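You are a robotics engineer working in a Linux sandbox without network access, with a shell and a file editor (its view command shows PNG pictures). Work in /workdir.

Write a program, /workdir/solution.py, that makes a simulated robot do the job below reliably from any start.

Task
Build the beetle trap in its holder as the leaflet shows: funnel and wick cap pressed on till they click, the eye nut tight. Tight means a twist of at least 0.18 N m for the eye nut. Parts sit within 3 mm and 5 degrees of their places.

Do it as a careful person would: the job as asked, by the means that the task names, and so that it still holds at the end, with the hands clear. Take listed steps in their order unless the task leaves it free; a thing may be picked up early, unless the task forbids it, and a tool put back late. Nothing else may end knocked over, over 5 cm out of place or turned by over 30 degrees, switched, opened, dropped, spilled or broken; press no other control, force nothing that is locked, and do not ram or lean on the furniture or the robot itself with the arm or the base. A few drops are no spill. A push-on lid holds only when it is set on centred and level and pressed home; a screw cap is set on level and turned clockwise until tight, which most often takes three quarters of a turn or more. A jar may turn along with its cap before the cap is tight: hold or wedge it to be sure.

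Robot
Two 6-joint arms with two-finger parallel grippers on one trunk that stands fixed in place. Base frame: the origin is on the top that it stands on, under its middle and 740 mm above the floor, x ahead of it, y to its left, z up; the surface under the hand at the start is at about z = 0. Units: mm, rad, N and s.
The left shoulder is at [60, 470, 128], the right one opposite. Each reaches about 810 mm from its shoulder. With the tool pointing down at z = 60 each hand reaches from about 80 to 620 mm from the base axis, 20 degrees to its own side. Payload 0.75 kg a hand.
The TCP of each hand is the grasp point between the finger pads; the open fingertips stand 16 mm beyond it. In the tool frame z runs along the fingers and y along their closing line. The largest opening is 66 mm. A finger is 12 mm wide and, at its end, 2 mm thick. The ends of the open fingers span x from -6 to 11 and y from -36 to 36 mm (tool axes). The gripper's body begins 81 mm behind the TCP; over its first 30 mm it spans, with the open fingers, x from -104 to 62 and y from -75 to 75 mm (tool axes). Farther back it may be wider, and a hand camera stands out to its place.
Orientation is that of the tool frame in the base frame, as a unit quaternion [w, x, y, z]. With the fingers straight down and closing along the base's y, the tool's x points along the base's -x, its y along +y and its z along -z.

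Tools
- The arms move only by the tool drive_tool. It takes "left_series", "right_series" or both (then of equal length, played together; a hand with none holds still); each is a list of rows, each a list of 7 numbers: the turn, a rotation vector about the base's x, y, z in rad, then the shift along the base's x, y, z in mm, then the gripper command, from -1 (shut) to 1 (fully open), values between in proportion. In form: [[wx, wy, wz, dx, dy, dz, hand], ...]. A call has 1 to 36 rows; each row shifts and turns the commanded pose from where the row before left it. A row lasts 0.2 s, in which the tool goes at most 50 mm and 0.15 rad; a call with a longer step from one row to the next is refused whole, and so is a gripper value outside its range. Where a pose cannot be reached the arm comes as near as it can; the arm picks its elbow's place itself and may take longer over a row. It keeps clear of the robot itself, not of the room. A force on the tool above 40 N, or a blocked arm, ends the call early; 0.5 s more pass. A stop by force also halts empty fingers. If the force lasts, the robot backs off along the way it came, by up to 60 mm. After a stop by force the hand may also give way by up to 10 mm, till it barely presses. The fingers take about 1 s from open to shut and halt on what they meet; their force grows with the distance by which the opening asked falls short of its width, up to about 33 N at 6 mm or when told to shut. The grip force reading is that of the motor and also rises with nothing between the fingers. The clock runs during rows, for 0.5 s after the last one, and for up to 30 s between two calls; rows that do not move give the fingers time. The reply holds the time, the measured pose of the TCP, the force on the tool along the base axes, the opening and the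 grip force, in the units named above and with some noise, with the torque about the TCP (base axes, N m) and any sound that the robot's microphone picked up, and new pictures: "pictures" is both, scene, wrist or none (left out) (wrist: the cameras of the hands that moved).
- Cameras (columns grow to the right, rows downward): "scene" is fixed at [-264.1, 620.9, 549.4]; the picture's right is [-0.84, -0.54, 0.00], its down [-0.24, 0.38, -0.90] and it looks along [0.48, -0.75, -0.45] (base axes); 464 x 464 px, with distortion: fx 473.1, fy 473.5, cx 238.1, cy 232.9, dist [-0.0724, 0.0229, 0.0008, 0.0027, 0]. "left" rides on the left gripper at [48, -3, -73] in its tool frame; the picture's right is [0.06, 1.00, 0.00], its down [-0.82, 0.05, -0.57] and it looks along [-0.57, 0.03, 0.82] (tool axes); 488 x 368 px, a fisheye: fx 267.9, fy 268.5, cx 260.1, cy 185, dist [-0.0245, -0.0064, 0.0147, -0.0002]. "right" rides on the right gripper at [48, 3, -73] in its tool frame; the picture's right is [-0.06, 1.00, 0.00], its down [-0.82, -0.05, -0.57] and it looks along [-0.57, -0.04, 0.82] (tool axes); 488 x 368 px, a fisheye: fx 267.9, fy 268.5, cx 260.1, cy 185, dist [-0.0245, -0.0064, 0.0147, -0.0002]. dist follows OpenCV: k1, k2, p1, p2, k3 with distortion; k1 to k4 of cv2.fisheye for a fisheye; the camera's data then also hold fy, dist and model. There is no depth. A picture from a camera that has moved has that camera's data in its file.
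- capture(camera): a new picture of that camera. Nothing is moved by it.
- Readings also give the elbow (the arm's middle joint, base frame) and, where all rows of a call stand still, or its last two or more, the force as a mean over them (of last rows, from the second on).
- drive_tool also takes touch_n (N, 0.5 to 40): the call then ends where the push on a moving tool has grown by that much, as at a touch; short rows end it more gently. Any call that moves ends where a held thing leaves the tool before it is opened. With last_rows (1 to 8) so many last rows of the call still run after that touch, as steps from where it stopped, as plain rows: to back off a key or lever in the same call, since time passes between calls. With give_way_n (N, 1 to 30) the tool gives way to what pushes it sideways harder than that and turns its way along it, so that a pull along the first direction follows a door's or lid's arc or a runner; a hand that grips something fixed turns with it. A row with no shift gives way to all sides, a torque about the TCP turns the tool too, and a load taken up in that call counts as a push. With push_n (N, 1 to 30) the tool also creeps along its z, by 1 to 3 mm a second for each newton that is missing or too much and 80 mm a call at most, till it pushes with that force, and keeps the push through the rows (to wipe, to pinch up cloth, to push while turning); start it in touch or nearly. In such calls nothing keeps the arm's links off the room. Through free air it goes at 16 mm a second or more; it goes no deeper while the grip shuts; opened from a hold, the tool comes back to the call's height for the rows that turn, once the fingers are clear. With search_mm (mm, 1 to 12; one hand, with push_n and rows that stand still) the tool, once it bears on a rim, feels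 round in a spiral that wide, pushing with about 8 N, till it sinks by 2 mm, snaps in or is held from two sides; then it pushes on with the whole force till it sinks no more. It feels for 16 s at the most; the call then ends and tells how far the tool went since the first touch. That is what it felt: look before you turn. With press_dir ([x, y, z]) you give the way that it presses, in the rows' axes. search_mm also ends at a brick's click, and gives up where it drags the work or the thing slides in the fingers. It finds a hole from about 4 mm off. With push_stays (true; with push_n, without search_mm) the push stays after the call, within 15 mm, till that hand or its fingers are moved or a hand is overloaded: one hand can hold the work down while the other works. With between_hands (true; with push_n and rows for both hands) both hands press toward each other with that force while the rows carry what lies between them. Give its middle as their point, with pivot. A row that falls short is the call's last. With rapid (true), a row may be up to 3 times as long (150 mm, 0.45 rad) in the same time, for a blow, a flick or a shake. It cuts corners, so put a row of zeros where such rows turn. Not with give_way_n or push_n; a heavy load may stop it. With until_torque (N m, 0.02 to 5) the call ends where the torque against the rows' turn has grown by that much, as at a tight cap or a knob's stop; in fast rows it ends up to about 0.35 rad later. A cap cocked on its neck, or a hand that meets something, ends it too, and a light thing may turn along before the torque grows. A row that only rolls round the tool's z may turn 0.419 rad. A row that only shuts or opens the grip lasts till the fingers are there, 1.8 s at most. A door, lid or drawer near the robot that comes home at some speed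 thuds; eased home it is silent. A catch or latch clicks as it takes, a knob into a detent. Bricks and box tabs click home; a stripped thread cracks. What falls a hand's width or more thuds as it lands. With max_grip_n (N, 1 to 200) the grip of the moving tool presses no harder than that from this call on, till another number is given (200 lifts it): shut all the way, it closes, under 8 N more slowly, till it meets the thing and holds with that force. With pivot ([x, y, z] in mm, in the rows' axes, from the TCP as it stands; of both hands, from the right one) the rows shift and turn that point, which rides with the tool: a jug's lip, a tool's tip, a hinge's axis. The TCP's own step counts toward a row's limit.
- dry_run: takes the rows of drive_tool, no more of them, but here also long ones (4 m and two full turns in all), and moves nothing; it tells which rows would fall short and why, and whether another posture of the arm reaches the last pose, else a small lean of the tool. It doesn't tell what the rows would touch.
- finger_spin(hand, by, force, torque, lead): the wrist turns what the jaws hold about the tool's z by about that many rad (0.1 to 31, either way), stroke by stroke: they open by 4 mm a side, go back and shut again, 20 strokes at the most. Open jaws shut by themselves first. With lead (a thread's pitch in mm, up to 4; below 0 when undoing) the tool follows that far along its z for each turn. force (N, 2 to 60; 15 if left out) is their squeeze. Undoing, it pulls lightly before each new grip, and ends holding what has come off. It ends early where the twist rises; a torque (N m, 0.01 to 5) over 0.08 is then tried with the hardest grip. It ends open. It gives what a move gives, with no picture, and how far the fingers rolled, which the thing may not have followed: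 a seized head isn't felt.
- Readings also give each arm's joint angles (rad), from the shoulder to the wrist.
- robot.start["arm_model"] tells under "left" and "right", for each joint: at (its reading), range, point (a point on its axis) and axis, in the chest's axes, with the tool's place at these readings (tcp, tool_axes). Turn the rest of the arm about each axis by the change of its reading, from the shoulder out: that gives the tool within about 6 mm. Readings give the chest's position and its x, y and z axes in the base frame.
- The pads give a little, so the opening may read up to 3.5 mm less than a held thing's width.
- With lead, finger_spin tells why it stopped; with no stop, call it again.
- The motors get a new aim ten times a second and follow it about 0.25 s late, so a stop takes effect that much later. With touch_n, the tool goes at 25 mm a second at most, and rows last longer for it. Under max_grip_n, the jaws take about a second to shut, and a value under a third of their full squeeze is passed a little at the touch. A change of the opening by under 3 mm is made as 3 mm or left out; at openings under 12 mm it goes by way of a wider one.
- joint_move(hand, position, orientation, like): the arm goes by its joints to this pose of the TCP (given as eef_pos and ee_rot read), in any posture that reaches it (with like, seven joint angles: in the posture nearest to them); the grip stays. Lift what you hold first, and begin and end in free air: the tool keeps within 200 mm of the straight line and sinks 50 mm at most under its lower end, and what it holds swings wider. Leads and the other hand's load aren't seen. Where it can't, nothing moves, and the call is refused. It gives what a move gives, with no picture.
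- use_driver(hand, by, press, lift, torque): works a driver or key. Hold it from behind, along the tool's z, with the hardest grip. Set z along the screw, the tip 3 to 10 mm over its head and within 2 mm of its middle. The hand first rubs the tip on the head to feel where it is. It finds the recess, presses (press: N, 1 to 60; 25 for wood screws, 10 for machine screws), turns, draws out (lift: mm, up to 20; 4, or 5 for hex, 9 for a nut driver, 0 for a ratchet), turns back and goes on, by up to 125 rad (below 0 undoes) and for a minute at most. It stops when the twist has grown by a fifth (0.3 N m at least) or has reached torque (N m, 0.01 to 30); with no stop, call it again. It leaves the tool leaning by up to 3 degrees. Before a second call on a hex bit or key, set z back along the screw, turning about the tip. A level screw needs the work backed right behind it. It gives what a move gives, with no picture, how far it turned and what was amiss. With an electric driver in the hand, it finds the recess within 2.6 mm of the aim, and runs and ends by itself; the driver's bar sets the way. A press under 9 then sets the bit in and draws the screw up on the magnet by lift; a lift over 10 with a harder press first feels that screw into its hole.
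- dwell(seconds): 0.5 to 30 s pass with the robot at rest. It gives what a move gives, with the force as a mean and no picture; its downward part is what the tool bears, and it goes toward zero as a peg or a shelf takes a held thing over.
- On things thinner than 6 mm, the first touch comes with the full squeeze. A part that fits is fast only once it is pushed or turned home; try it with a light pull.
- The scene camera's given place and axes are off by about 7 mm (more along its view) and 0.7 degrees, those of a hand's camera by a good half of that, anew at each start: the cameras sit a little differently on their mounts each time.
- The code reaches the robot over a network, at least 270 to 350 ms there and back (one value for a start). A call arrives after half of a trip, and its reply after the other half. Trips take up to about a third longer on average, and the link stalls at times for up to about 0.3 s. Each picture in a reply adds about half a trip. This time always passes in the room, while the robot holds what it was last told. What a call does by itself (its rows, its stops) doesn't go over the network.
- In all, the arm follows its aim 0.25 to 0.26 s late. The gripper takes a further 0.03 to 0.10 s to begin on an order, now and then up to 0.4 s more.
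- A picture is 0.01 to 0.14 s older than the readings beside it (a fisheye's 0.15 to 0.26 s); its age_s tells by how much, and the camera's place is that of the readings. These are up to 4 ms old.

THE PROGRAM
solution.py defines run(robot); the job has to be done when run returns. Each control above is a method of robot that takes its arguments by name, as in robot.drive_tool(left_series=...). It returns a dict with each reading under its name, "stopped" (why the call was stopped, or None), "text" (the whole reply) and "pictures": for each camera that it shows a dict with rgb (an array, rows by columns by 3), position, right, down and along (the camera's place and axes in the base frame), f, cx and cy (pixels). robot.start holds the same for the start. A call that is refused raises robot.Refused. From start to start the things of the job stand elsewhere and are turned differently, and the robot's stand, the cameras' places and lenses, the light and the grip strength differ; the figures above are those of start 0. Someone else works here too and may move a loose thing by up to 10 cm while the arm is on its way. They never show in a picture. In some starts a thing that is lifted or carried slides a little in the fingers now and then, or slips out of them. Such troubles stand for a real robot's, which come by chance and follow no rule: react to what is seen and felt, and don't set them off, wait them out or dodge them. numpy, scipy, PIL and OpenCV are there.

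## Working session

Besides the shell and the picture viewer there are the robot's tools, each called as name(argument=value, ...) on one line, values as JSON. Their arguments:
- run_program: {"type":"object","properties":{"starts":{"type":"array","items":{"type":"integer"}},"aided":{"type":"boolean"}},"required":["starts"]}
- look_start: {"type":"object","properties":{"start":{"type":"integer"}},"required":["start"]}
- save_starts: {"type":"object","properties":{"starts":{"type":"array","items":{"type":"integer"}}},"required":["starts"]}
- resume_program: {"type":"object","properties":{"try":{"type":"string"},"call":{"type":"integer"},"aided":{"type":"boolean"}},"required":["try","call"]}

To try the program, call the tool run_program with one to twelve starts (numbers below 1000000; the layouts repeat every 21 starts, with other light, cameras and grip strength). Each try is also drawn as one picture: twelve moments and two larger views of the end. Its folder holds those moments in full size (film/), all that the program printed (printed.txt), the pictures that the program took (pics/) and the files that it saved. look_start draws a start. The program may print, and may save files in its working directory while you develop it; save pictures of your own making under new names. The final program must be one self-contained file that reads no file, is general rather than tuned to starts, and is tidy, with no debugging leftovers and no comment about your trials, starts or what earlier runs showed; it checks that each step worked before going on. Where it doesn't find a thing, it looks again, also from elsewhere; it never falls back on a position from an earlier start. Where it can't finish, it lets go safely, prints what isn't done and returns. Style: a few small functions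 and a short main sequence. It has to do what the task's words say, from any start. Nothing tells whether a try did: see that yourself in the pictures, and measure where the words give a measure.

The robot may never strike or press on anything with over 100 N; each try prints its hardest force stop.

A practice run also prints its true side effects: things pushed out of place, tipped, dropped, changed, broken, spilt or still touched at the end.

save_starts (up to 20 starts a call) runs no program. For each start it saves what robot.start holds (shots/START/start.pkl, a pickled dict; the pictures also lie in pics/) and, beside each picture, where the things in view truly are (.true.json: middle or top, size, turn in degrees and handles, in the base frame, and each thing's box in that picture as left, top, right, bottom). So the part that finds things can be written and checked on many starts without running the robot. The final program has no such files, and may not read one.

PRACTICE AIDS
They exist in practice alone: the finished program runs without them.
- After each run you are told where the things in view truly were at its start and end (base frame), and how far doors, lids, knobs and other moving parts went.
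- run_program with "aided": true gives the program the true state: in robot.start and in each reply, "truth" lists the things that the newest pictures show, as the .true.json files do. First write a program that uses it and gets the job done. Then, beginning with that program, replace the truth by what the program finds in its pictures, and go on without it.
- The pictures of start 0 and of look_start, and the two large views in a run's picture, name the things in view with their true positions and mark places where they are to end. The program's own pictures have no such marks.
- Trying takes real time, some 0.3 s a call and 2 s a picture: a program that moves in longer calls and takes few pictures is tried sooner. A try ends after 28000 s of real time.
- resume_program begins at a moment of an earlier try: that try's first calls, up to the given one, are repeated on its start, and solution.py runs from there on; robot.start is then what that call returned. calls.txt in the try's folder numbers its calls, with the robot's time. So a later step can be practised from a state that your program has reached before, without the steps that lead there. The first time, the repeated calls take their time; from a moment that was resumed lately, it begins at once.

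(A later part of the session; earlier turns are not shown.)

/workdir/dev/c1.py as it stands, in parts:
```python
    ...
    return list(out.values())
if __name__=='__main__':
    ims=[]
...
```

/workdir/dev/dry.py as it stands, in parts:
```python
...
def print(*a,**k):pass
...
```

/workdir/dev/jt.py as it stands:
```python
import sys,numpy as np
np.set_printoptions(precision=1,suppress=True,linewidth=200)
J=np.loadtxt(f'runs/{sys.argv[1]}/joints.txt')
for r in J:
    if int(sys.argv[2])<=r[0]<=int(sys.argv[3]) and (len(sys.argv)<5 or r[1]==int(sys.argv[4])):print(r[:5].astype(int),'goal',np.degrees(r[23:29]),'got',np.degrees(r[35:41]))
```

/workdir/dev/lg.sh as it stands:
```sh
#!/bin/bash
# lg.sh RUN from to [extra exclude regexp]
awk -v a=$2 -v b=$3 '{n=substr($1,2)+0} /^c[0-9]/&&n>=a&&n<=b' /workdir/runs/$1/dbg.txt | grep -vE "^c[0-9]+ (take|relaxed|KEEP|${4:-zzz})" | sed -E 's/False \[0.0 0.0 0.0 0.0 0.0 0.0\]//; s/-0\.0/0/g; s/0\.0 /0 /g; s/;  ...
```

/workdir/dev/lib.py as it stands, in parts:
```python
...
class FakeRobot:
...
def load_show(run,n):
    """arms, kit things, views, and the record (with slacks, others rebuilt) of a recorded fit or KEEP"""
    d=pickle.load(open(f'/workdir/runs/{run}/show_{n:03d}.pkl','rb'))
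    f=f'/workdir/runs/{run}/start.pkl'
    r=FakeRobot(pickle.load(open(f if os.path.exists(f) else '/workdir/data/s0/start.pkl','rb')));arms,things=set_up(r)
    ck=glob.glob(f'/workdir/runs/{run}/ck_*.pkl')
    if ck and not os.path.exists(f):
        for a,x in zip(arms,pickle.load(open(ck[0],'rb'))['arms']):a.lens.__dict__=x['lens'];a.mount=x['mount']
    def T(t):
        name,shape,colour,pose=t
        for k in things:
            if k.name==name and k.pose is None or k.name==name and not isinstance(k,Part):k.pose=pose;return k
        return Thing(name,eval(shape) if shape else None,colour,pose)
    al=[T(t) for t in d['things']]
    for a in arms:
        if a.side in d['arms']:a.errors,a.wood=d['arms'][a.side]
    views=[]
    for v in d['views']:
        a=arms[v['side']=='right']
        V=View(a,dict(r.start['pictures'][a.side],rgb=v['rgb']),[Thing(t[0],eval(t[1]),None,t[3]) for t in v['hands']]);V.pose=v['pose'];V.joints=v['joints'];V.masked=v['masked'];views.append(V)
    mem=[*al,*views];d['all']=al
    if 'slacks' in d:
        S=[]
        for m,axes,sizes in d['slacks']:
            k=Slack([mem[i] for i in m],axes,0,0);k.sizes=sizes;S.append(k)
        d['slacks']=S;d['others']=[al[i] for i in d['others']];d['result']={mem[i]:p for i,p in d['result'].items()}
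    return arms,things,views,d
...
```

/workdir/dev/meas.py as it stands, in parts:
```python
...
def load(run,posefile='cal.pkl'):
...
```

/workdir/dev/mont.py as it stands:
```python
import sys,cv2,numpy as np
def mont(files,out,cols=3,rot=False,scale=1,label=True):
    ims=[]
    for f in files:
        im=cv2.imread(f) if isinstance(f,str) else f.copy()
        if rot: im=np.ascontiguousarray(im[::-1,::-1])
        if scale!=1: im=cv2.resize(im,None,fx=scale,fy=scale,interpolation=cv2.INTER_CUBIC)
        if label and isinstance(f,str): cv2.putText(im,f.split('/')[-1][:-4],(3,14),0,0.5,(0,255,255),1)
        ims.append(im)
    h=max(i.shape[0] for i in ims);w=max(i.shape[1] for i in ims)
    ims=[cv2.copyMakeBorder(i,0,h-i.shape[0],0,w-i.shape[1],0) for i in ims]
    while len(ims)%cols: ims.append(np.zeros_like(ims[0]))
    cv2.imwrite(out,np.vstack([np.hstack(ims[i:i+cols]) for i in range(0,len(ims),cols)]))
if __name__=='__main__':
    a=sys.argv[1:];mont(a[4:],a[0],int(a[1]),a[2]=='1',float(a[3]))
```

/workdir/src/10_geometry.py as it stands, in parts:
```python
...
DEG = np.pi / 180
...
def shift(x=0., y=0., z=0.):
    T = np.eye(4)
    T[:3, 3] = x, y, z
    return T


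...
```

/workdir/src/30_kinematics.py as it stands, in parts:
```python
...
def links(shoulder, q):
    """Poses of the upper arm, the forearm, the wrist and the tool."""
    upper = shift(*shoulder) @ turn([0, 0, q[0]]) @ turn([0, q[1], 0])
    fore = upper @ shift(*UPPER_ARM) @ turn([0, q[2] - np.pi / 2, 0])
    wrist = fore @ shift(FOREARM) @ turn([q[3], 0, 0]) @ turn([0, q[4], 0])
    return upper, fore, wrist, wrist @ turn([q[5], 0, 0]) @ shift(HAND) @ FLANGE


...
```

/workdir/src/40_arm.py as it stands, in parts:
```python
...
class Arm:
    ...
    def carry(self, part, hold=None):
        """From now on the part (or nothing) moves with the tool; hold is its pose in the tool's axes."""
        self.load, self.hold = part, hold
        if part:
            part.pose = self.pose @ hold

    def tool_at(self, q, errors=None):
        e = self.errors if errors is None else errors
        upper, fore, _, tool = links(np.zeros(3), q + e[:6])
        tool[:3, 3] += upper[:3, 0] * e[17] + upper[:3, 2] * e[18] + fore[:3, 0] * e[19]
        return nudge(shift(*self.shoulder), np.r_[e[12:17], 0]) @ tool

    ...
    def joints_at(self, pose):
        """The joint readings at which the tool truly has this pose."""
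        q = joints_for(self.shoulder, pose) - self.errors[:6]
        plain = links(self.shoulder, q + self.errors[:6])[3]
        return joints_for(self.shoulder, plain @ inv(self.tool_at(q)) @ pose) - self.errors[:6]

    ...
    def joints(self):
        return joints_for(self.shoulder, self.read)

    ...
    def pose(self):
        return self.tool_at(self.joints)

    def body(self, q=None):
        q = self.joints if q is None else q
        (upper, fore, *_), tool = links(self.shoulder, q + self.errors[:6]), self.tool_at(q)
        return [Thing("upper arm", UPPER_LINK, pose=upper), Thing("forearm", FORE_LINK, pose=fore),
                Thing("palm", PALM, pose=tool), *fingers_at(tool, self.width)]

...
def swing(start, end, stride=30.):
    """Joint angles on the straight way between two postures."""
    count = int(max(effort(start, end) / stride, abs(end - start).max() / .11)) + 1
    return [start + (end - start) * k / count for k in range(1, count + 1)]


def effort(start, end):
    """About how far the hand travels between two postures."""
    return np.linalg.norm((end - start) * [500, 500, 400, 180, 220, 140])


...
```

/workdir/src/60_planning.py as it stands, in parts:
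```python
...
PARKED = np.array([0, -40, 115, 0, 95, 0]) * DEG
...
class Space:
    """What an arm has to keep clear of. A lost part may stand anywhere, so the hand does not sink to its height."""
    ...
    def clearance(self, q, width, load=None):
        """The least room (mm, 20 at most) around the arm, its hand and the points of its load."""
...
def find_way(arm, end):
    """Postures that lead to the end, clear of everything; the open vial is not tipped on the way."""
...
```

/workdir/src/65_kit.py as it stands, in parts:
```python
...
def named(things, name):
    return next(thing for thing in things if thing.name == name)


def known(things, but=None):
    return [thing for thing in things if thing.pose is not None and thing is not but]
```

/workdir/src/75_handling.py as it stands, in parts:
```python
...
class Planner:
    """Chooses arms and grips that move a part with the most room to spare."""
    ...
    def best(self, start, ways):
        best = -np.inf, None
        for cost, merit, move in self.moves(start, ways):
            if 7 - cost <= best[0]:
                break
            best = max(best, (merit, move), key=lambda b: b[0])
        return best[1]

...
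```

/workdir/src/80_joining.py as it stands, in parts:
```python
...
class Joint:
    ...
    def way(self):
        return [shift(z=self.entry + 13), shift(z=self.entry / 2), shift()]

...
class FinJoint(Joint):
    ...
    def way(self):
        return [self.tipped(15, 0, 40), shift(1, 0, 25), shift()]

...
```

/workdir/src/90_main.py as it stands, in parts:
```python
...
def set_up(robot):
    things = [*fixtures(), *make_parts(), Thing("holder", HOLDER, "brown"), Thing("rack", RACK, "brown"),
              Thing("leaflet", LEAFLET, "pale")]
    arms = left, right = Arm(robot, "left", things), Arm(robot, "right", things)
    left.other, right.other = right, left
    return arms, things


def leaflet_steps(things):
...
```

View /workdir/m.png

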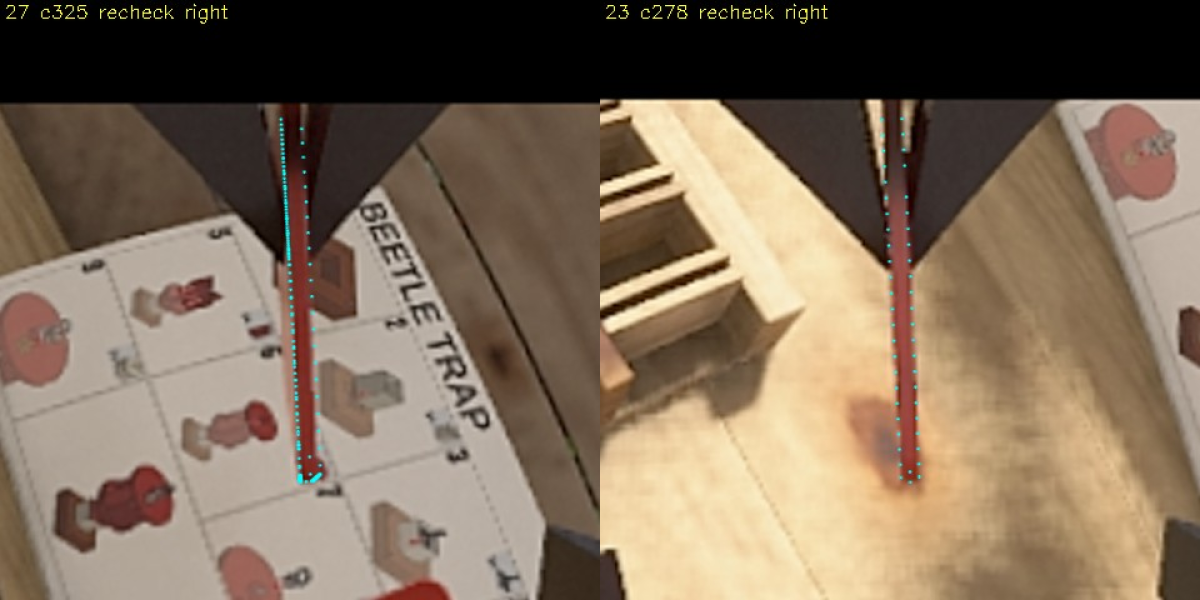

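```bash
cd /workdir && grep -h "recheck fin" runs/04[16]_*/dbg.txt runs/037_*/dbg.txt | awk '$7 ~ /^\[/' | sed -E 's/.*recheck fin . ([0-9]+) \[(.*)\].*/\1 \2/' | awk '{d=sqrt($2^2+$3^2+$4^2);a=sqrt($5^2+$6^2+$7^2);printf "%d/%.0f/%.0f ",$1,d,a}'; echo; python dev/jt.py 046_start124 321 346; sed -n '322,347p' runs/046_start124/calls.txt | cut -c1-110; ls runs/046_start124/film
```

```text
71/4/2 84/3/2 72/2/2 81/4/4 82/2/2 83/1/1 79/1/2 73/1/1 77/2/2 70/1/0 67/1/2 79/3/3 72/3/3 64/2/1 82/2/1 77/1/1 83/3/2 55/6/3 84/2/1 62/5/5 74/1/3 76/2/2 66/3/2 68/1/2 75/3/2 66/2/2 70/2/1 72/3/3 86/3/3 62/4/1 65/6/0 76/0/1 81/1/1 76/0/0 76/4/3 79/5/5 78/3/1 65/3/4 77/1/1 71/6/6 72/4/3 75/5/3 84/3/2 70/1/1 70/2/1 70/3/0 78/1/1 79/1/0 77/16/17 85/3/0 81/4/2 75/1/4 70/6/3 87/1/0 80/1/0 79/2/1 79/1/1 71/4/2 65/1/2 75/4/1 78/2/0 76/2/1 89/4/1 76/4/1 76/1/2 88/2/1 84/1/1 90/1/2 87/3/1 72/2/1 69/2/1 85/2/1 77/2/1 81/2/1 79/1/0 73/3/2 52/1/1 61/3/1 75/2/1 42/1/2 82/2/2 69/3/0 83/3/1 78/2/0 63/2/2 50/5/5 11/0/1 79/1/0 76/3/1 85/1/2 69/3/0 86/2/2 75/1/0 83/0/1 77/1/1 83/4/0 58/4/1 30/1/1 71/1/1 88/0/1 86/3/3 91/3/4 80/1/0 84/2/0 80/2/0 78/1/1 
[321   0   1   7   1] goal [ -88.8  -15.6  134.7   58.9   73.8 -117.6] got [ -88.5  -15.8  135.    59.2   73.8 -117.5]
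[322   0   1  22   1] goal [-87.   -0.1 104.9  69.5  44.3  10.3] got [-86.8  -0.5 106.   68.8  43.9  10.5]
[324   1   1  56   0] goal [ 102.7    7.5  111.8  -87.7   79.8 -124.2] got [ 102.8    8.2  111.7  -86.7   80.2 -124.3]
[327   1   1  11   0] goal [  97.8   17.4   92.5  -76.4   88.2 -135.8] got [  98.4   15.8   95.3  -77.9   86.9 -134.4]
[328   1   0   3   0] goal [  98.4   15.8   95.3  -77.9   86.9 -134.4] got [  98.4   15.8   95.3  -77.9   86.9 -134.4]
[330   1   1   6   0] goal [ 103.6   17.6   90.2  -74.4   94.  -136.6] got [ 101.5   17.7   90.7  -73.4   94.7 -136.1]
[331   1   1   4   0] goal [ 104.6   18.3   88.6  -72.5   98.  -136.7] got [ 103.    18.6   88.5  -72.4   98.2 -136.9]
[332   1   0   4   0] goal [ 103.2   19.3   86.7  -71.8  100.6 -138.1] got [ 103.2   19.3   86.7  -71.8  100.6 -138.1]
[333   1   0   4   0] goal [ 103.2   19.3   86.7  -71.8  100.6 -138.1] got [ 103.2   19.3   86.7  -71.8  100.6 -138.1]
[334   0   0  59   1] goal [-89.7  -1.8 103.5  65.6  47.4  12.7] got [-89.7  -1.8 103.5  65.6  47.4  12.7]
[335   1   1   4   0] goal [ 106.2   20.4   83.9  -71.2  103.9 -138.9] got [ 104.1   20.1   84.1  -71.5  104.  -137.7]
[336   1   0   4   0] goal [ 104.9   20.9   82.4  -71.3  105.8 -138.1] got [ 104.9   20.9   82.4  -71.3  105.8 -138.1]
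[338   0   1  68   1] goal [  0. -40. 115.   0.  95.   0.] got [ -1.1 -40.2 114.7   0.8  95.4  -0.4]
[339   0   1   2   1] goal [  0. -40. 115.   0.  95.   0.] got [  0.1 -40.2 114.9   0.2  95.1  -0.1]
[340   0   0  23   1] goal [  0.  -42.3 138.1  -0.2  73.8  -1.2] got [  0.  -42.3 138.1  -0.2  73.8  -1.2]
[342   0   1   4   0] goal [  0.7 -43.7 133.   -0.6  80.3  -0.6] got [  0.7 -43.5 132.   -0.1  81.8   0.2]
[343   0   1   5   0] goal [  0.7 -43.  125.   -0.1  88.2   0.1] got [  1.4 -42.7 125.   -0.3  87.8   0.9]
[344   0   1   4   0] goal [  0. -40. 115.   0.  95.   0.] got [  0.7 -39.8 114.7   0.1  95.5   0.9]
[345   0   1   2   0] goal [  0. -40. 115.   0.  95.   0.] got [ -0.3 -39.8 114.7   0.1  95.2  -0. ]
[346   0   1   2   0] goal [  0. -40. 115.   0.  95.   0.] got [ -0.3 -40.  114.9   0.1  95.2   0. ]
322 961.1 s drive_tool
323 969.4 s drive_tool
324 977.5 s drive_tool
325 977.8 s capture
326 981.6 s drive_tool
327 984.9 s drive_tool
328 986.0 s drive_tool
329 988.4 s drive_tool
330 990.7 s drive_tool
331 992.6 s drive_tool
332 994.2 s drive_tool
333 995.3 s drive_tool
334 1008.7 s drive_tool
335 1010.6 s drive_tool
336 1012.0 s drive_tool
337 1034.3 s drive_tool
338 1041.8 s drive_tool
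339 1059.8 s drive_tool
340 1074.3 s drive_tool
341 1077.4 s drive_tool
342 1079.2 s drive_tool
343 1081.3 s drive_tool
344 1089.8 s drive_tool
345 1104.8 s drive_tool
346 1120.8 s drive_tool
347 1134.5 s drive_tool
00_0s.png
01_47s.png
02_78s.png
03_120s.png
04_182s.png
05_273s.png
06_348s.png
07_481s.png
08_606s.png
09_841s.png
10_985s.png
11_1135s.png
```

View /workdir/runs/046_start124/film.png

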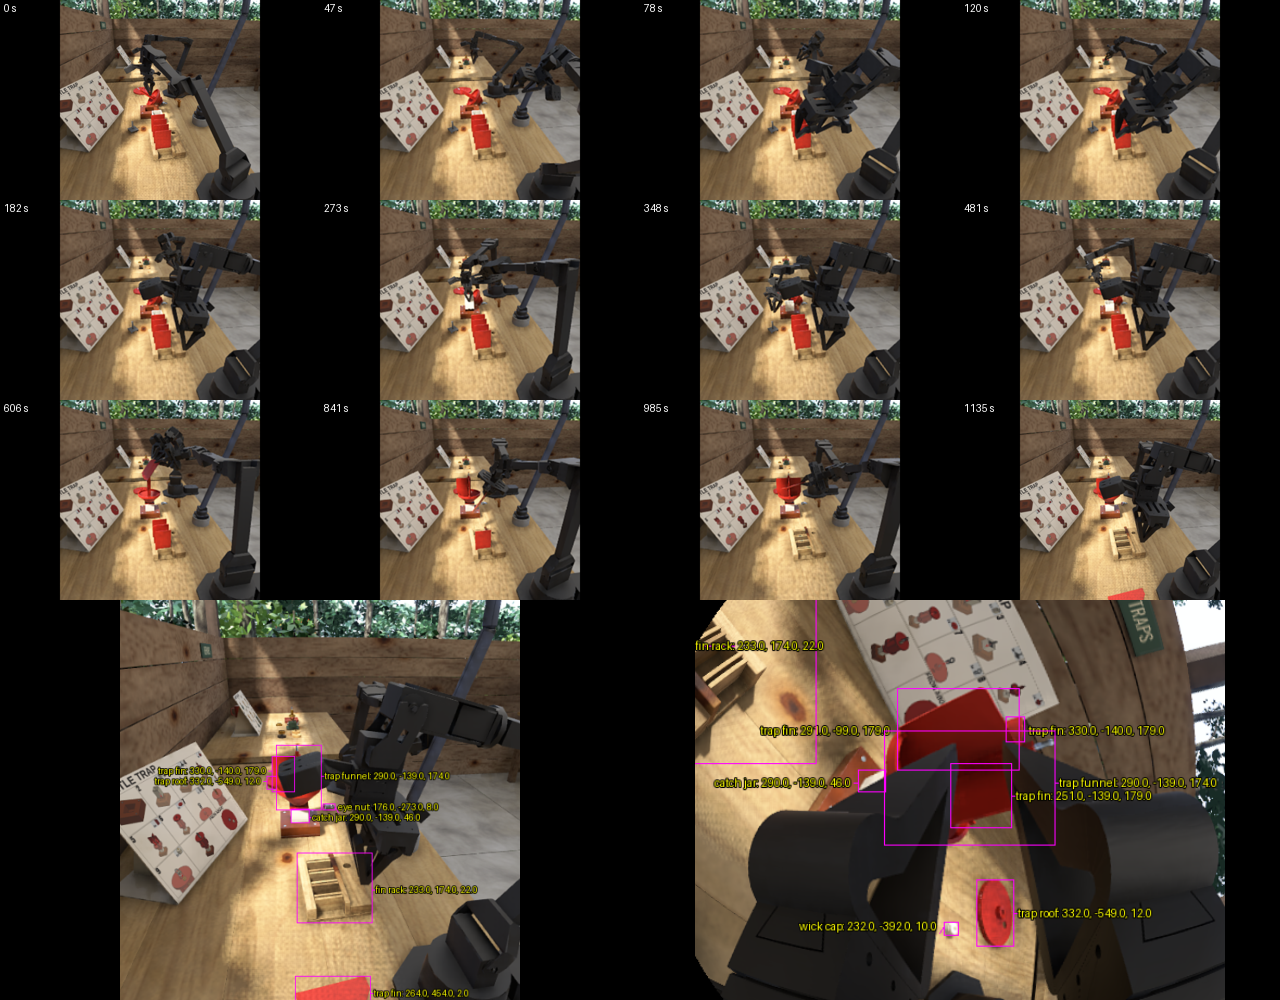

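```bash
cd /workdir && grep -n "CHECKPOINT nut" runs/046_start117/dbg.txt; a=$(grep "CHECKPOINT nut" runs/046_start117/dbg.txt | sed -E 's/c([0-9]+).*/\1/'); dev/lg.sh 046_start117 $a $((a+40)) follow; python dev/jt.py 046_start117 $((a-3)) $((a+20)); echo; grep CHECKPOINT runs/046_start34/dbg.txt | cut -c1-30 | tr '\n' ' '
```

```text
231:c474 CHECKPOINT nut t=1451 real=2085 cpu=221
c474 #44 check nut 62 85 [0.6 -1.2 1.1 0.2 -0.1 1.6] E<1 2 -1 t0 y-1> E<1 2 -1 t0 y0> 0s
c474 measured nut [-0.3 0.1 -2.9 -0.1 -0.1 -19.8]
c474 CHECKPOINT nut t=1451 real=2085 cpu=221
c474 over table vial left [334.9 22.2 0.0]
c477 #45 recheck vial 61 [-0.1 -1.0 -0.3 -0.1 -0.2 0.0] E<-2 -0 -0 t0 y0> 0s
c482 grip vial 24.20 26.00 32.60
c485 #46 watch_hold vial 48 [0.6 0.6 -1.0 -0.6 1.2 0.0] E<-1 3 -2 t0 y0> 0s
c488 set down [0 -0.8 3.2 -0.7 -0.2 0.3]
c490 moves vial ('right', 45)
c493 #47 recheck vial 34 [0.1 -1.0 -0.1 0.5 -0.7 -1.5] E<-1 3 -0 t1 y0> 1s
c498 grip vial 24.50 26.00 33.20
c499 TROUBLE the right arm finds no free way
c499 moves vial ('right', 45)
c499 TROUBLE the right arm finds no free way
c499 moves vial ('right', 45)
c499 TROUBLE the right arm finds no free way
c499 over table vial right [351.2 -242.1 0.0]
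c501 #48 watch_hold vial 55 [1.6 1.5 -4.5 2.2 -1.2 -0.2] E<3 5 -5 t-3 y0> 0s
c504 set down [0.4 -2.2 -1.9 -0.4 -0.2 -0.8]
c506 moves vial ('right', 0)
c508 #49 recheck vial 55 [-3.2 -3.6 -0.3 -0.2 0.2 0.7] E<1 4 -0 t0 y0> 0s
c513 grip vial 24.40 26.00 33.20
[471   1   1   3   0] goal [ 68.2   4.8  60.3  -1.  115.9  -0.1] got [ 68.3   4.8  60.3  -1.1 115.9  -0. ]
[473   0   1  31   0] goal [-92.9   0.2  97.6  57.1  34.7 -68. ] got [-92.    0.2  97.6  56.6  34.4 -67.2]
[475   1   1  29   0] goal [  0. -40. 115.   0.  95.   0.] got [ -0.5 -40.9 114.9   0.   95.2  -0.9]
[476   0   1  19   0] goal [-74.2   3.1 105.5  -0.7  69.9  44.5] got [-73.7   3.1 105.2  -0.6  70.1  45.1]
[479   0   1   6   0] goal [-74.4   6.4 110.6  -0.6  61.4  44.3] got [-74.2   6.4 110.3  -0.6  61.8  44.4]
[480   0   1   3   0] goal [-74.4   7.9 112.2  -0.6  58.2  44.3] got [-74.4   7.6 112.6  -0.6  57.7  44.2]
[481   0   1   1   0] goal [-74.4   8.7 112.8  -0.6  56.8  44.3] got [-74.3   8.7 112.7  -0.9  57.   44.4]
[483   0   1   7   1] goal [-74.3   4.6 107.8  -0.8  66.3  44.3] got [-74.4   4.6 108.2  -0.8  66.   44.2]
[484   0   1  30   1] goal [-58.4  36.7  58.   -0.5  83.7 -85.3] got [-58.1  37.8  55.8  -0.   85.5 -84.7]
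[486   0   1   5   1] goal [-59.1  37.7  62.7   0.9  77.9 -86.3] got [-59.   37.9  63.3   0.7  77.6 -86.3]
[487   0   1   1   1] goal [-59.1  38.2  63.9   0.9  76.3 -86.3] got [-59.   37.9  64.    0.9  76.1 -86.5]
[488   0   1   4   1] goal [-59.1  38.5  64.5   0.9  75.3 -86.3] got [-59.1  37.9  64.8   0.7  75.  -86.6]
[490   0   1   4   0] goal [-59.2  36.5  61.3   0.7  79.8 -86.5] got [-59.2  37.3  60.6   0.9  80.3 -86.7]
[491   0   1  31   0] goal [  0. -40. 115.   0.  95.   0.] got [ -0.6 -39.2 114.1   0.2  94.8  -0.3]
[492   1   1  27   0] goal [40.4 30.4 81.4 48.  66.5 83.2] got [40.5 29.9 81.2 45.9 67.  84.3]

c56 CHECKPOINT found t=143 rea c86 CHECKPOINT jar t=240 real= c120 CHECKPOINT strainer t=341 c152 CHECKPOINT funnel t=443 r c196 CHECKPOINT fin1 t=569 rea c229 CHECKPOINT fin2 t=670 rea c275 CHECKPOINT fin3 t=794 rea c321 CHECKPOINT fin4 t=925 rea c924 CHECKPOINT roof t=2123 re c1025 CHECKPOINT nut t=2496 re 
```

```bash
cd /workdir && dev/lg.sh 046_start34 322 372 | cut -c1-150 | head -75; echo ...; dev/lg.sh 046_start34 1025 1100 | cut -c1-150 | head -50
```

```text
c326 #26 recheck roof 56 [-0.2 0.2 -0.1 -0.2 0.1 2.5] E<-7 2 -1 t0 y-25> 1s
c331 grip roof 31.20 32.00 33.20
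c341 #27 sight roof 73 52 67 67 64 74 [-1.1 0 -1.0 1.0 1.2 -0.7] E<-6 0 -0 t-0 y-25> E<-6 0 -2 t0 y0> 1s
c341 measured roof [-2.0 -0.8 42.8 -1.6 0.4 -0.5]
c342 follow [0 0 40.5] [0.2 -0.7 -1.0 -0.2 0.3 -0.2]
c343 follow [0 0 37.5] [0.6 -0.4 1.2 0.2 0 0.0]
c344 follow [0 0 34.5] [-0.1 0.1 -0.7 0.1 -0.2 0.0]
c345 follow [0 0 24.5] [0.1 -0.5 -0.3 -0.3 -0.4 0.0]
c346 follow [0 0 20.5] [-0.1 -0.1 -0.2 0.2 0.2 -0.1]
c347 follow [0 0 16.5] [-0.3 0.2 -1.6 -0.1 0.2 -0.1]
c348 stud [0 1.2 0.0] 0.99 [-0.3 0.2 14.9 -0.1 0.2 -0.1]
c349 follow [0 0 16.0] [1.1 0.8 3.8 0.2 0.2 0.2]
c350 follow [0 0 5.0] [1.1 -0.4 12.2 1.0 1.4 -0.2]
c352 follow [0 0 20.5] [-0.6 0 -0.5 0.1 0.2 0.0]
c353 follow [0 0 16.5] [-0.4 0.1 0.7 -0.2 -0.1 0]
c354 stud [0.4 0 0.0] 0.99 [-0.4 0.1 17.2 -0.2 -0.1 0]
c355 follow [0 0 16.0] [-0.2 -0.6 1.3 0 0.1 -0.1]
c356 follow [0 0 5.0] [0.3 -1.5 12.2 1.2 1.7 -0.1]
c358 follow [0 0 20.5] [-1.2 0.5 -2.0 -0.1 -0.3 -0.1]
c359 follow [0 0 16.5] [0.7 -0.7 0.7 -0.1 0 0.4]
c360 stud [-1.2 -2.0 0.0] 0.90 [0.7 -0.7 17.2 -0.1 0 2.4]
c361 follow [0 0 16.0] [0.4 0.1 1.6 0.3 0.3 0.1]
c362 follow [0 0 5.0] [0.5 -0.8 12.2 1.1 2.0 -0.4]
c364 follow [0 0 20.5] [0.2 1.5 -3.1 -0.2 -0.1 -0.3]
c365 follow [0 0 16.5] [0.5 0.1 0.6 0 -0.5 0]
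c366 stud [0.4 0.8 0.0] 0.96 [0.5 0.1 17.1 0 -0.5 -2.0]
c367 follow [0 0 16.0] [0.4 -0.7 1.4 0.3 0.3 -0.2]
c368 follow [0 0 5.0] [-0.1 -1.0 12.0 1.0 1.5 -0.1]
c370 follow [0 0 20.5] [-0.6 -0.5 -2.3 -0.1 -0.1 0.0]
c371 follow [0 0 16.5] [-0.3 -0.7 1.5 -0.1 -0.2 0.1]
c372 stud [0.2 0.4 0.0] 0.97 [-0.3 -0.7 18.0 -0.1 -0.2 4.1]
...
c1025 #63 check nut 63 65 [0 -1.2 0.5 0.3 -0.5 1.2] E<-6 1 -1 t0 y0> E<-6 1 -0 t0 y3> 0s
c1025 measured nut [-0.1 0.1 -3.0 0 0.2 -22.5]
c1025 CHECKPOINT nut t=2496 real=3306 cpu=248
c1025 moves vial ('right', 45)
c1027 STOPPED stopped in row 9 (right hand): the force on the tool passed its limit at 40 N 
c1027 TROUBLE the right arm was stopped on its way
c1027 moves vial ('right', 45)
c1030 #64 recheck vial 46 [0 0 -0.3 -0.9 0.1 1.3] E<-7 1 -1 t1 y0> 0s
c1035 grip vial 24.70 26.00 32.90
c1045 #65 sight vial 49 74 [-0.5 -0.1 0.7 -0.4 1.6 -0.2] E<-6 -0 -1 t-1 y0> E<-6 0 -1 t0 y2> 5s
c1045 measured vial [-0.3 -0.3 54.1 -1.6 0.8 -0.5]
c1046 follow [0 0 50.0] [0.4 0.1 0.6 0.1 0.1 -0.1]
c1047 follow [0 0 47.0] [0.1 -0.4 0.5 0 0 0.2]
c1048 follow [0 0 44.0] [-0.4 0.3 0.2 0.3 -0.3 0.1]
c1049 follow [0 0 34.0] [-0.9 -0.7 6.4 0.9 0.4 0.1]
c1053 #66 sight vial 45 78 [-0.1 0 0 0 0 -0.2] E<-6 -0 -0 t-1 y0> E<-6 0 -1 t0 y2> 3s
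c1053 measured vial [-2.8 -1.4 40.8 0.7 0.9 -0.2]
c1061 #67 sight vial 55 78 [-0.2 0.4 -0.1 0.1 0.4 0.0] E<-6 0 -0 t-0 y0> E<-6 1 -1 t0 y2> 6s
c1061 measured vial [-0.9 -0.5 52.9 -0.5 0.3 0.7]
c1062 follow [0 0 50.0] [0.5 0.3 -1.3 -0.4 0.1 0.1]
c1063 follow [0 0 47.0] [0.4 -0.7 0.7 0.2 0 -0.1]
c1064 follow [0 0 44.0] [0.7 0.3 1.5 0.3 0 -0.2]
c1065 follow [0 0 34.0] [-2.0 1.6 6.2 0.9 0.8 0.1]
c1069 #68 sight vial 46 80 [-0.1 -0.9 0.3 -1.3 0.1 0.0] E<-7 1 -1 t0 y0> E<-6 1 -1 t0 y2> 3s
c1069 measured vial [-3.4 0.3 41.0 0.2 0.2 0.1]
c1076 #69 sight vial 49 75 [0 0.1 -0.6 -0.4 0 -0.2] E<-6 0 -1 t-0 y0> E<-6 1 -1 t0 y2> 5s
c1076 measured vial [-1.3 -0.1 53.7 -0.3 -0.5 -0.2]
c1077 follow [1.0 1.0 50.0] [1.3 -1.2 -0.9 -0.2 -0.1 -0.2]
c1078 follow [1.0 1.0 47.0] [0.9 -0.1 0.4 0.1 0.1 0.1]
c1079 follow [1.0 1.0 44.0] [1.0 0.6 0 0.2 0 -0.2]
c1080 follow [1.0 1.0 34.0] [-0.2 1.2 6.5 1.0 0.3 0.2]
c1084 #70 sight vial 45 78 [0.2 0 0.7 0.1 -0.3 -0.1] E<-6 0 -1 t0 y0> E<-6 1 -1 t0 y2> 3s
c1084 measured vial [-0.1 2.1 41.0 1.4 0 2.2]
c1091 #71 sight vial 48 74 [-0.2 -0.1 0.3 -0.7 0.5 0.1] E<-7 -0 -1 t1 y0> E<-6 1 -1 t0 y2> 5s
c1091 measured vial [0.7 -0.1 53.7 -0.8 -0.8 0.2]
c1092 follow [-1.0 -1.0 50.0] [-0.2 -0.4 0.3 -0.2 0.2 0.3]
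c1093 follow [-1.0 -1.0 47.0] [-0.7 -0.6 0.5 0.3 0.5 0.2]
c1094 follow [-1.0 -1.0 44.0] [-0.6 -0.2 0.7 0 -0.1 0.1]
c1095 follow [-1.0 -1.0 34.0] [-1.0 0.5 7.0 1.1 0.4 -0.2]
c1099 #72 sight vial 49 81 [0.6 1.9 -1.3 4.3 -1.7 0.2] E<-6 3 -2 t4 y0> E<-6 1 -1 t0 y2> 3s
c1099 measured vial [-4.6 3.5 39.7 4.9 3.3 -1.8]
```

```bash
cd /workdir && export OMP_NUM_THREADS=1 OPENBLAS_NUM_THREADS=1; python dev/jt.py 046_start34 1019 1030; cat > dev/k1.py <<'EOF'
from lib import *
def from_ck(run,tag):
    st=pickle.load(open(f'/workdir/runs/{run}/ck_{tag}.pkl','rb'))
    arms,things=set_up(FakeRobot(pickle.load(open('/workdir/data/s0/start.pkl','rb'))))
    for t in things:t.pose=st['things'].get(t.name);t.joined=t.name in st['joined'];t.slot=st['slots'][t.name]
    for a,d in zip(arms,st['arms']):
        for k in d:
            if k not in('lens','load'):setattr(a,k,d[k])
    return arms,things
def put(arm,deg):
    q=np.array(deg)*DEG;arm.read=links(arm.shoulder,q)[3];arm.goal=q;return q
def nearest(arm,q=None):
    out=[]
    for b in arm.body(q):
        P=carry(b.pose,b.shape.cloud);T=cKDTree(P)
        out+=[(round(T.query(carry(t.pose,t.shape.cloud))[0].min()),b.name,t.name) for t in known(arm.things)+arm.other.body() if t is not arm.load]
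        out.append((round(P[:,2].min()),b.name,'table'))
    return sorted(out)[:5]
if __name__=='__main__':
    arms,things=from_ck('046_start34','nut')
    L=[l.split() for l in open('/workdir/runs/046_start34/joints.txt')]
    for l in L:
        if int(l[0]) in(1026,1027):
            v=np.array(l[5:],float).reshape(6,6);a=arms[int(l[1])];put(a,v[5]/DEG);print(l[:5],a.pose[:3,3],nearest(a),Space(a).clearance(a.joints,66))
EOF
cd dev; python k1.py; sed -n 1025,1028p ../runs/046_start34/calls.txt
```

```text
[1020    1    1  118    0] goal [  56.5   11.7   58.7   -1.1  108.  -164.1] got [  56.2   13.7   55.7   -0.9  111.4 -164. ]
[1021    1    1    2    0] goal [  56.5   13.2   53.4   -1.1  111.7 -164.1] got [  56.5   13.6   53.4   -1.1  111.7 -164.1]
[1022    1    1    3    0] goal [  56.5   15.9   45.    -1.1  117.4 -164.1] got [  56.6   16.1   44.4   -1.2  117.5 -164.3]
[1024    0    1   28    0] goal [-54.9  21.9  69.2 -58.7  47.1  67.2] got [-54.3  23.2  68.3 -58.6  48.   67. ]
[1026    0    1   28    0] goal [  0. -40. 115.   0.  95.   0.] got [ -0.6 -39.5 115.1  -0.4  94.1  -0.6]
[1027    1    0   17    0] goal [  67.8   23.5   51.9  -20.1  107.8 -126.6] got [  67.8   23.5   51.9  -20.1  107.8 -126.6]
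[1029    1    1   41    0] goal [ 85.1  40.2  64.3 -41.8  92.3 -67.7] got [ 85.8  38.5  65.8 -41.3  91.7 -68.2]
['1026', '0', '1', '28', '0'] [234.62 470.08 272.77] [(45, 'upper arm', 'left foot'), (135, 'finger', 'left foot'), (137, 'finger', 'left foot'), (169, 'palm', 'left foot'), (204, 'upper arm', 'table')] 20.0
['1027', '1', '0', '17', '0'] [287.85 -84.15 266.11] [(4, 'finger', 'nut'), (7, 'finger', 'roof'), (7, 'finger', 'roof'), (13, 'finger', 'funnel'), (16, 'finger', 'fin 2')] 3.9302308485701145
1025 2505.0 s capture
1026 2532.5 s drive_tool
1027 2535.1 s drive_tool
1028 2563.4 s drive_tool
```

```bash
cd /workdir/dev && export OMP_NUM_THREADS=1 OPENBLAS_NUM_THREADS=1; cat > k2.py <<'EOF'
from k1 import *
arms,things=from_ck('046_start34','nut');put(arms[0],[0,-40,115,0,95,0]);a=arms[1]
s=put(a,[56.6,16.1,44.4,-1.2,117.5,-164.3]);e=np.array([85.1,40.2,64.3,-41.8,92.3,-67.7])*DEG
sp=Space(a)
for q in [s]+swing(s,e,32.):print((q/DEG).round(1),a.tool_at(q)[:3,3].round(),round(sp.clearance(q,66),1),nearest(a,q)[:2])
EOF
python k2.py
```

```text
[  56.6   16.1   44.4   -1.2  117.5 -164.3] [ 284. -137.  347.] -22.0 [(38, 'finger', 'nut'), (42, 'finger', 'nut')]
[  58.4   17.6   45.6   -3.7  115.9 -158.3] [ 285. -126.  331.] -11.7 [(24, 'finger', 'nut'), (41, 'finger', 'nut')]
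[  60.2   19.1   46.9   -6.3  114.4 -152.2] [ 286. -116.  315.] -3.3 [(13, 'finger', 'nut'), (35, 'finger', 'funnel')]
[  61.9   20.6   48.1   -8.8  112.8 -146.2] [ 286. -106.  298.] 2.1 [(2, 'finger', 'nut'), (20, 'finger', 'funnel')]
[  63.7   22.1   49.4  -11.3  111.2 -140.2] [285. -96. 282.] 0.3 [(0, 'finger', 'nut'), (11, 'finger', 'funnel')]
[  65.5   23.6   50.6  -13.9  109.6 -134.1] [284. -87. 266.] 1.6 [(2, 'finger', 'nut'), (4, 'finger', 'roof')]
[  67.3   25.1   51.9  -16.4  108.  -128.1] [282. -78. 250.] 2.9 [(3, 'finger', 'roof'), (7, 'finger', 'fin 2')]
[  69.1   26.6   53.1  -19.   106.5 -122. ] [279. -70. 234.] 0.6 [(1, 'finger', 'fin 2'), (1, 'finger', 'roof')]
[  70.8   28.2   54.4  -21.5  104.9 -116. ] [276. -61. 219.] 0.6 [(1, 'finger', 'fin 2'), (1, 'finger', 'roof')]
[  72.6   29.7   55.6  -24.   103.3 -110. ] [273. -54. 203.] -0.1 [(1, 'finger', 'fin 2'), (1, 'finger', 'roof')]
[  74.4   31.2   56.8  -26.6  101.7 -103.9] [269. -46. 188.] -0.6 [(1, 'finger', 'roof'), (6, 'finger', 'fin 2')]
[ 76.2  32.7  58.1 -29.1 100.2 -97.9] [264. -39. 173.] -1.7 [(1, 'finger', 'roof'), (12, 'finger', 'fin 2')]
[ 78.   34.2  59.3 -31.6  98.6 -91.8] [259. -32. 159.] -0.1 [(3, 'finger', 'roof'), (11, 'finger', 'funnel')]
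[ 79.8  35.7  60.6 -34.2  97.  -85.8] [253. -25. 144.] 13.4 [(14, 'finger', 'funnel'), (21, 'finger', 'roof')]
[ 81.5  37.2  61.8 -36.7  95.4 -79.8] [247. -19. 130.] 20.0 [(22, 'finger', 'funnel'), (38, 'finger', 'fin 2')]
[ 83.3  38.7  63.1 -39.3  93.9 -73.7] [241. -12. 116.] 20.0 [(34, 'finger', 'funnel'), (45, 'upper arm', 'right foot')]
[ 85.1  40.2  64.3 -41.8  92.3 -67.7] [234.  -6. 102.] 20.0 [(45, 'upper arm', 'right foot'), (47, 'finger', 'funnel')]
```

```bash
cd /workdir && for f in $(grep -l "slipped" runs/0[2-4]*/dbg.txt); do echo $f; grep -B3 -A4 "slipped out" $f | cut -c1-140 | head -9; done; grep -c CHECKPOINT runs/0[34]*/dbg.txt | awk -F: '$2>6{n++} END{print n" long runs"}'; grep -h EVENT runs/0[34]*/dbg.txt | cut -c1-90 | head -30
```

```text
runs/033_start29/dbg.txt
c152 take [0.7 -0.4 -0.9 0.0 0.1 -0.0]
c153 grip funnel 20.50 20.60 32.80
c155 STOPPED stopped in row 5 (right hand): the held thing left the tool; the commanded pose is now the measured one
c155 TROUBLE the funnel slipped out of the hand
c208 KEEP 11
c208 #12 shows_at funnel 15 [-0.8 0.7 -0.4 0.0 -0.8 0.5] E<-11 -32 80 t-11 y0> 1s
c208 find funnel 0.30 [186.3 -295.3 18.7] 53.76
c208 find funnel 0.31 [186.4 -295.9 18.9] 53.87
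runs/041_start54/dbg.txt
c398 take [0.4 -0.5 2.3 -0.3 -0.1 0.1]
c399 grip nut 18.90 20.00 30.10
c400 STOPPED stopped in row 6 (left hand): the held thing left the tool; the commanded pose is now the measured one
c400 TROUBLE the nut slipped out of the hand
c447 KEEP 34
c447 #35 shows_at nut 13 [0.2 -0.3 -1.6 -0.2 0.1 -1.1] E<-3 2 40 t4 y0> 1s
c447 find nut 0.59 [432.9 117.6 13.5] 103.64
c447 moves nut ('left', 65)
runs/046_start118/dbg.txt
c350 take [0.2 0.1 0.3 0.1 0.5 -0.2]
c351 grip roof 31.00 32.00 33.50
c353 STOPPED stopped in row 5 (right hand): the held thing left the tool; the commanded pose is now the measured one
c353 TROUBLE the roof slipped out of the hand
c397 KEEP 29
c397 #30 shows_at roof 8 [0.4 1.2 -0.1 -0.2 0.1 -1.7] E<10 23 75 t2 y-3> 1s
c397 find roof 0.73 [369.6 -608.6 -1.0] 0.12
c397 moves roof ('right', 10)
33 long runs
c514 EVENT roof truly off by [245.5 38.7 -194.1] tilt 138
c514 EVENT funnel truly off by [151.4 13.8 -95.5] tilt 60
c524 EVENT jar truly off by [-0.8 1.5 -25.4] tilt 0
c524 EVENT strainer truly off by [-1.0 1.6 -25.7] tilt 0
c528 EVENT funnel truly off by [2.3 -2.8 -21.5] tilt 0
c528 EVENT jar truly off by [-6.5 -1.8 -68.3] tilt 0
c528 EVENT strainer truly off by [-6.9 -1.7 -69.8] tilt 0
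c59 EVENT leaflet truly off by [-12.2 1.4 0.9] tilt 0
c539 EVENT roof truly off by [1.2 -17.5 5.6] tilt 4
c539 EVENT funnel truly off by [-0.4 -19.2 -3.0] tilt 4
c539 EVENT jar truly off by [-2.5 -22.4 -22.4] tilt 4
c539 EVENT strainer truly off by [-1.4 -21.9 -21.6] tilt 4
c539 EVENT nut truly off by [1.8 -16.6 10.9] tilt 4
c539 EVENT vial truly off by [-6.1 -11.3 7.0] tilt 14
c556 EVENT roof truly off by [2.3 -15.4 13.6] tilt 0
c556 EVENT funnel truly off by [4.7 -33.1 -8.2] tilt 0
c556 EVENT jar truly off by [9.9 -65.6 -48.5] tilt 0
c556 EVENT strainer truly off by [11.0 -66.0 -48.7] tilt 0
c556 EVENT nut truly off by [1.0 -5.8 24.9] tilt 0
c655 EVENT roof truly off by [2.3 -257.4 -154.4] tilt 85
c655 EVENT funnel truly off by [6.7 -202.1 -109.2] tilt 85
c655 EVENT nut truly off by [1.0 -284.8 -177.1] tilt 85
c655 EVENT vial truly off by [-11.4 -260.7 -217.3] tilt 84
c684 EVENT roof truly off by [12.3 -206.4 -154.4] tilt 86
c684 EVENT funnel truly off by [50.7 -161.1 -108.2] tilt 86
c684 EVENT nut truly off by [-7.0 -229.8 -177.1] tilt 86
c686 EVENT roof truly off by [18.3 -140.4 -149.4] tilt 81
c686 EVENT funnel truly off by [91.7 -147.1 -110.2] tilt 81
c686 EVENT nut truly off by [-19.0 -135.8 -169.1] tilt 81
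c740 EVENT roof truly off by [46.3 -199.4 -153.4] tilt 83
```

```bash
cd /workdir/dev && export OMP_NUM_THREADS=1 OPENBLAS_NUM_THREADS=1; python jt.py 046_start117 498 500; cat > k3.py <<'EOF'
from k1 import *
import lib
def bench(name,a,end,n=4):
    out=[]
    for _ in range(n):
        t=time.process_time()
        try:w=find_way(a,end);r='%d:%d'%(len(w),sum(effort(x,y) for x,y in itertools.pairwise([a.joints,*w])))
        except NoWay:r='FAIL'
        out.append('%s(%.0fs)'%(r,time.process_time()-t))
    print(name,*out,flush=True)
arms,things=from_ck('046_start124','fin3');put(arms[0],[0,-40,115,0,95,0]);a=arms[1];named(things,'fin 4').pose=None
put(a,[104.9,20.9,82.4,-71.3,105.8,-138.1]);print(nearest(a),Space(a).clearance(a.joints,16));a.width=16;a.fingers=-.5
bench('124',a,PARKED)
arms,things=from_ck('046_start34','nut');put(arms[0],[0,-40,115,0,95,0]);a=arms[1]
put(a,[56.6,16.1,44.4,-1.2,117.5,-164.3]);bench('34',a,np.array([85.1,40.2,64.3,-41.8,92.3,-67.7])*DEG)
arms,things=from_ck('046_start117','nut');put(arms[0],[0,-40,115,0,95,0]);a=arms[1];v=named(things,'vial')
q=[np.array(l.split()[5:],float).reshape(6,6)[5] for l in open('/workdir/runs/046_start117/joints.txt') if l.startswith('499 ')][0]
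put(a,q/DEG);a.width=a.held_width=25;a.fingers=-1;a.carry(v,inv(a.pose)@shift(335,21,50))
j=leaflet_steps(things)[-2];m=Planner(arms,v).best(v.pose,j.ways);end=a.joints_at(shift(z=10)@m.way[0]@m.grip.pose);print(end/DEG)
bench('117',a,end)
EOF
python k3.py
```

```text
[(2, 'palm', 'mast'), (28, 'forearm', 'mast'), (61, 'upper arm', 'right foot'), (63, 'finger', 'mast'), (81, 'finger', 'mast')] -2.5062085376247323
124 FAIL(7s) FAIL(7s) FAIL(8s) FAIL(7s)
34 1:454(0s) 1:454(0s) 1:454(0s) 1:454(0s)Traceback (most recent call last):
  File "/workdir/dev/jt.py", line 3, in <module>
    J=np.loadtxt(f'runs/{sys.argv[1]}/joints.txt')
    arr = _read(fname, dtype=dtype, comment=comment, delimiter=delimiter,
                converters=converters, skiplines=skiprows, usecols=usecols,
                unpack=unpack, ndmin=ndmin, encoding=encoding,
                max_rows=max_rows, quote=quotechar)
    fh = np.lib._datasource.open(fname, 'rt', encoding=encoding)
    return ds.open(path, mode, encoding=encoding, newline=newline)
           ~~~~~~~^^^^^^^^^^^^^^^^^^^^^^^^^^^^^^^^^^^^^^^^^^^^^^^^
    raise FileNotFoundError(f"{path} not found.")
FileNotFoundError: runs/046_start117/joints.txt not found.
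Traceback (most recent call last):
  File "/workdir/dev/k3.py", line 19, in <module>
    j=leaflet_steps(things)[-2];m=Planner(arms,v).best(v.pose,j.ways);end=a.joints_at(shift(z=10)@m.way[0]@m.grip.pose);print(end/DEG)
                                                                                                  ^^^^^
AttributeError: 'NoneType' object has no attribute 'way'
```

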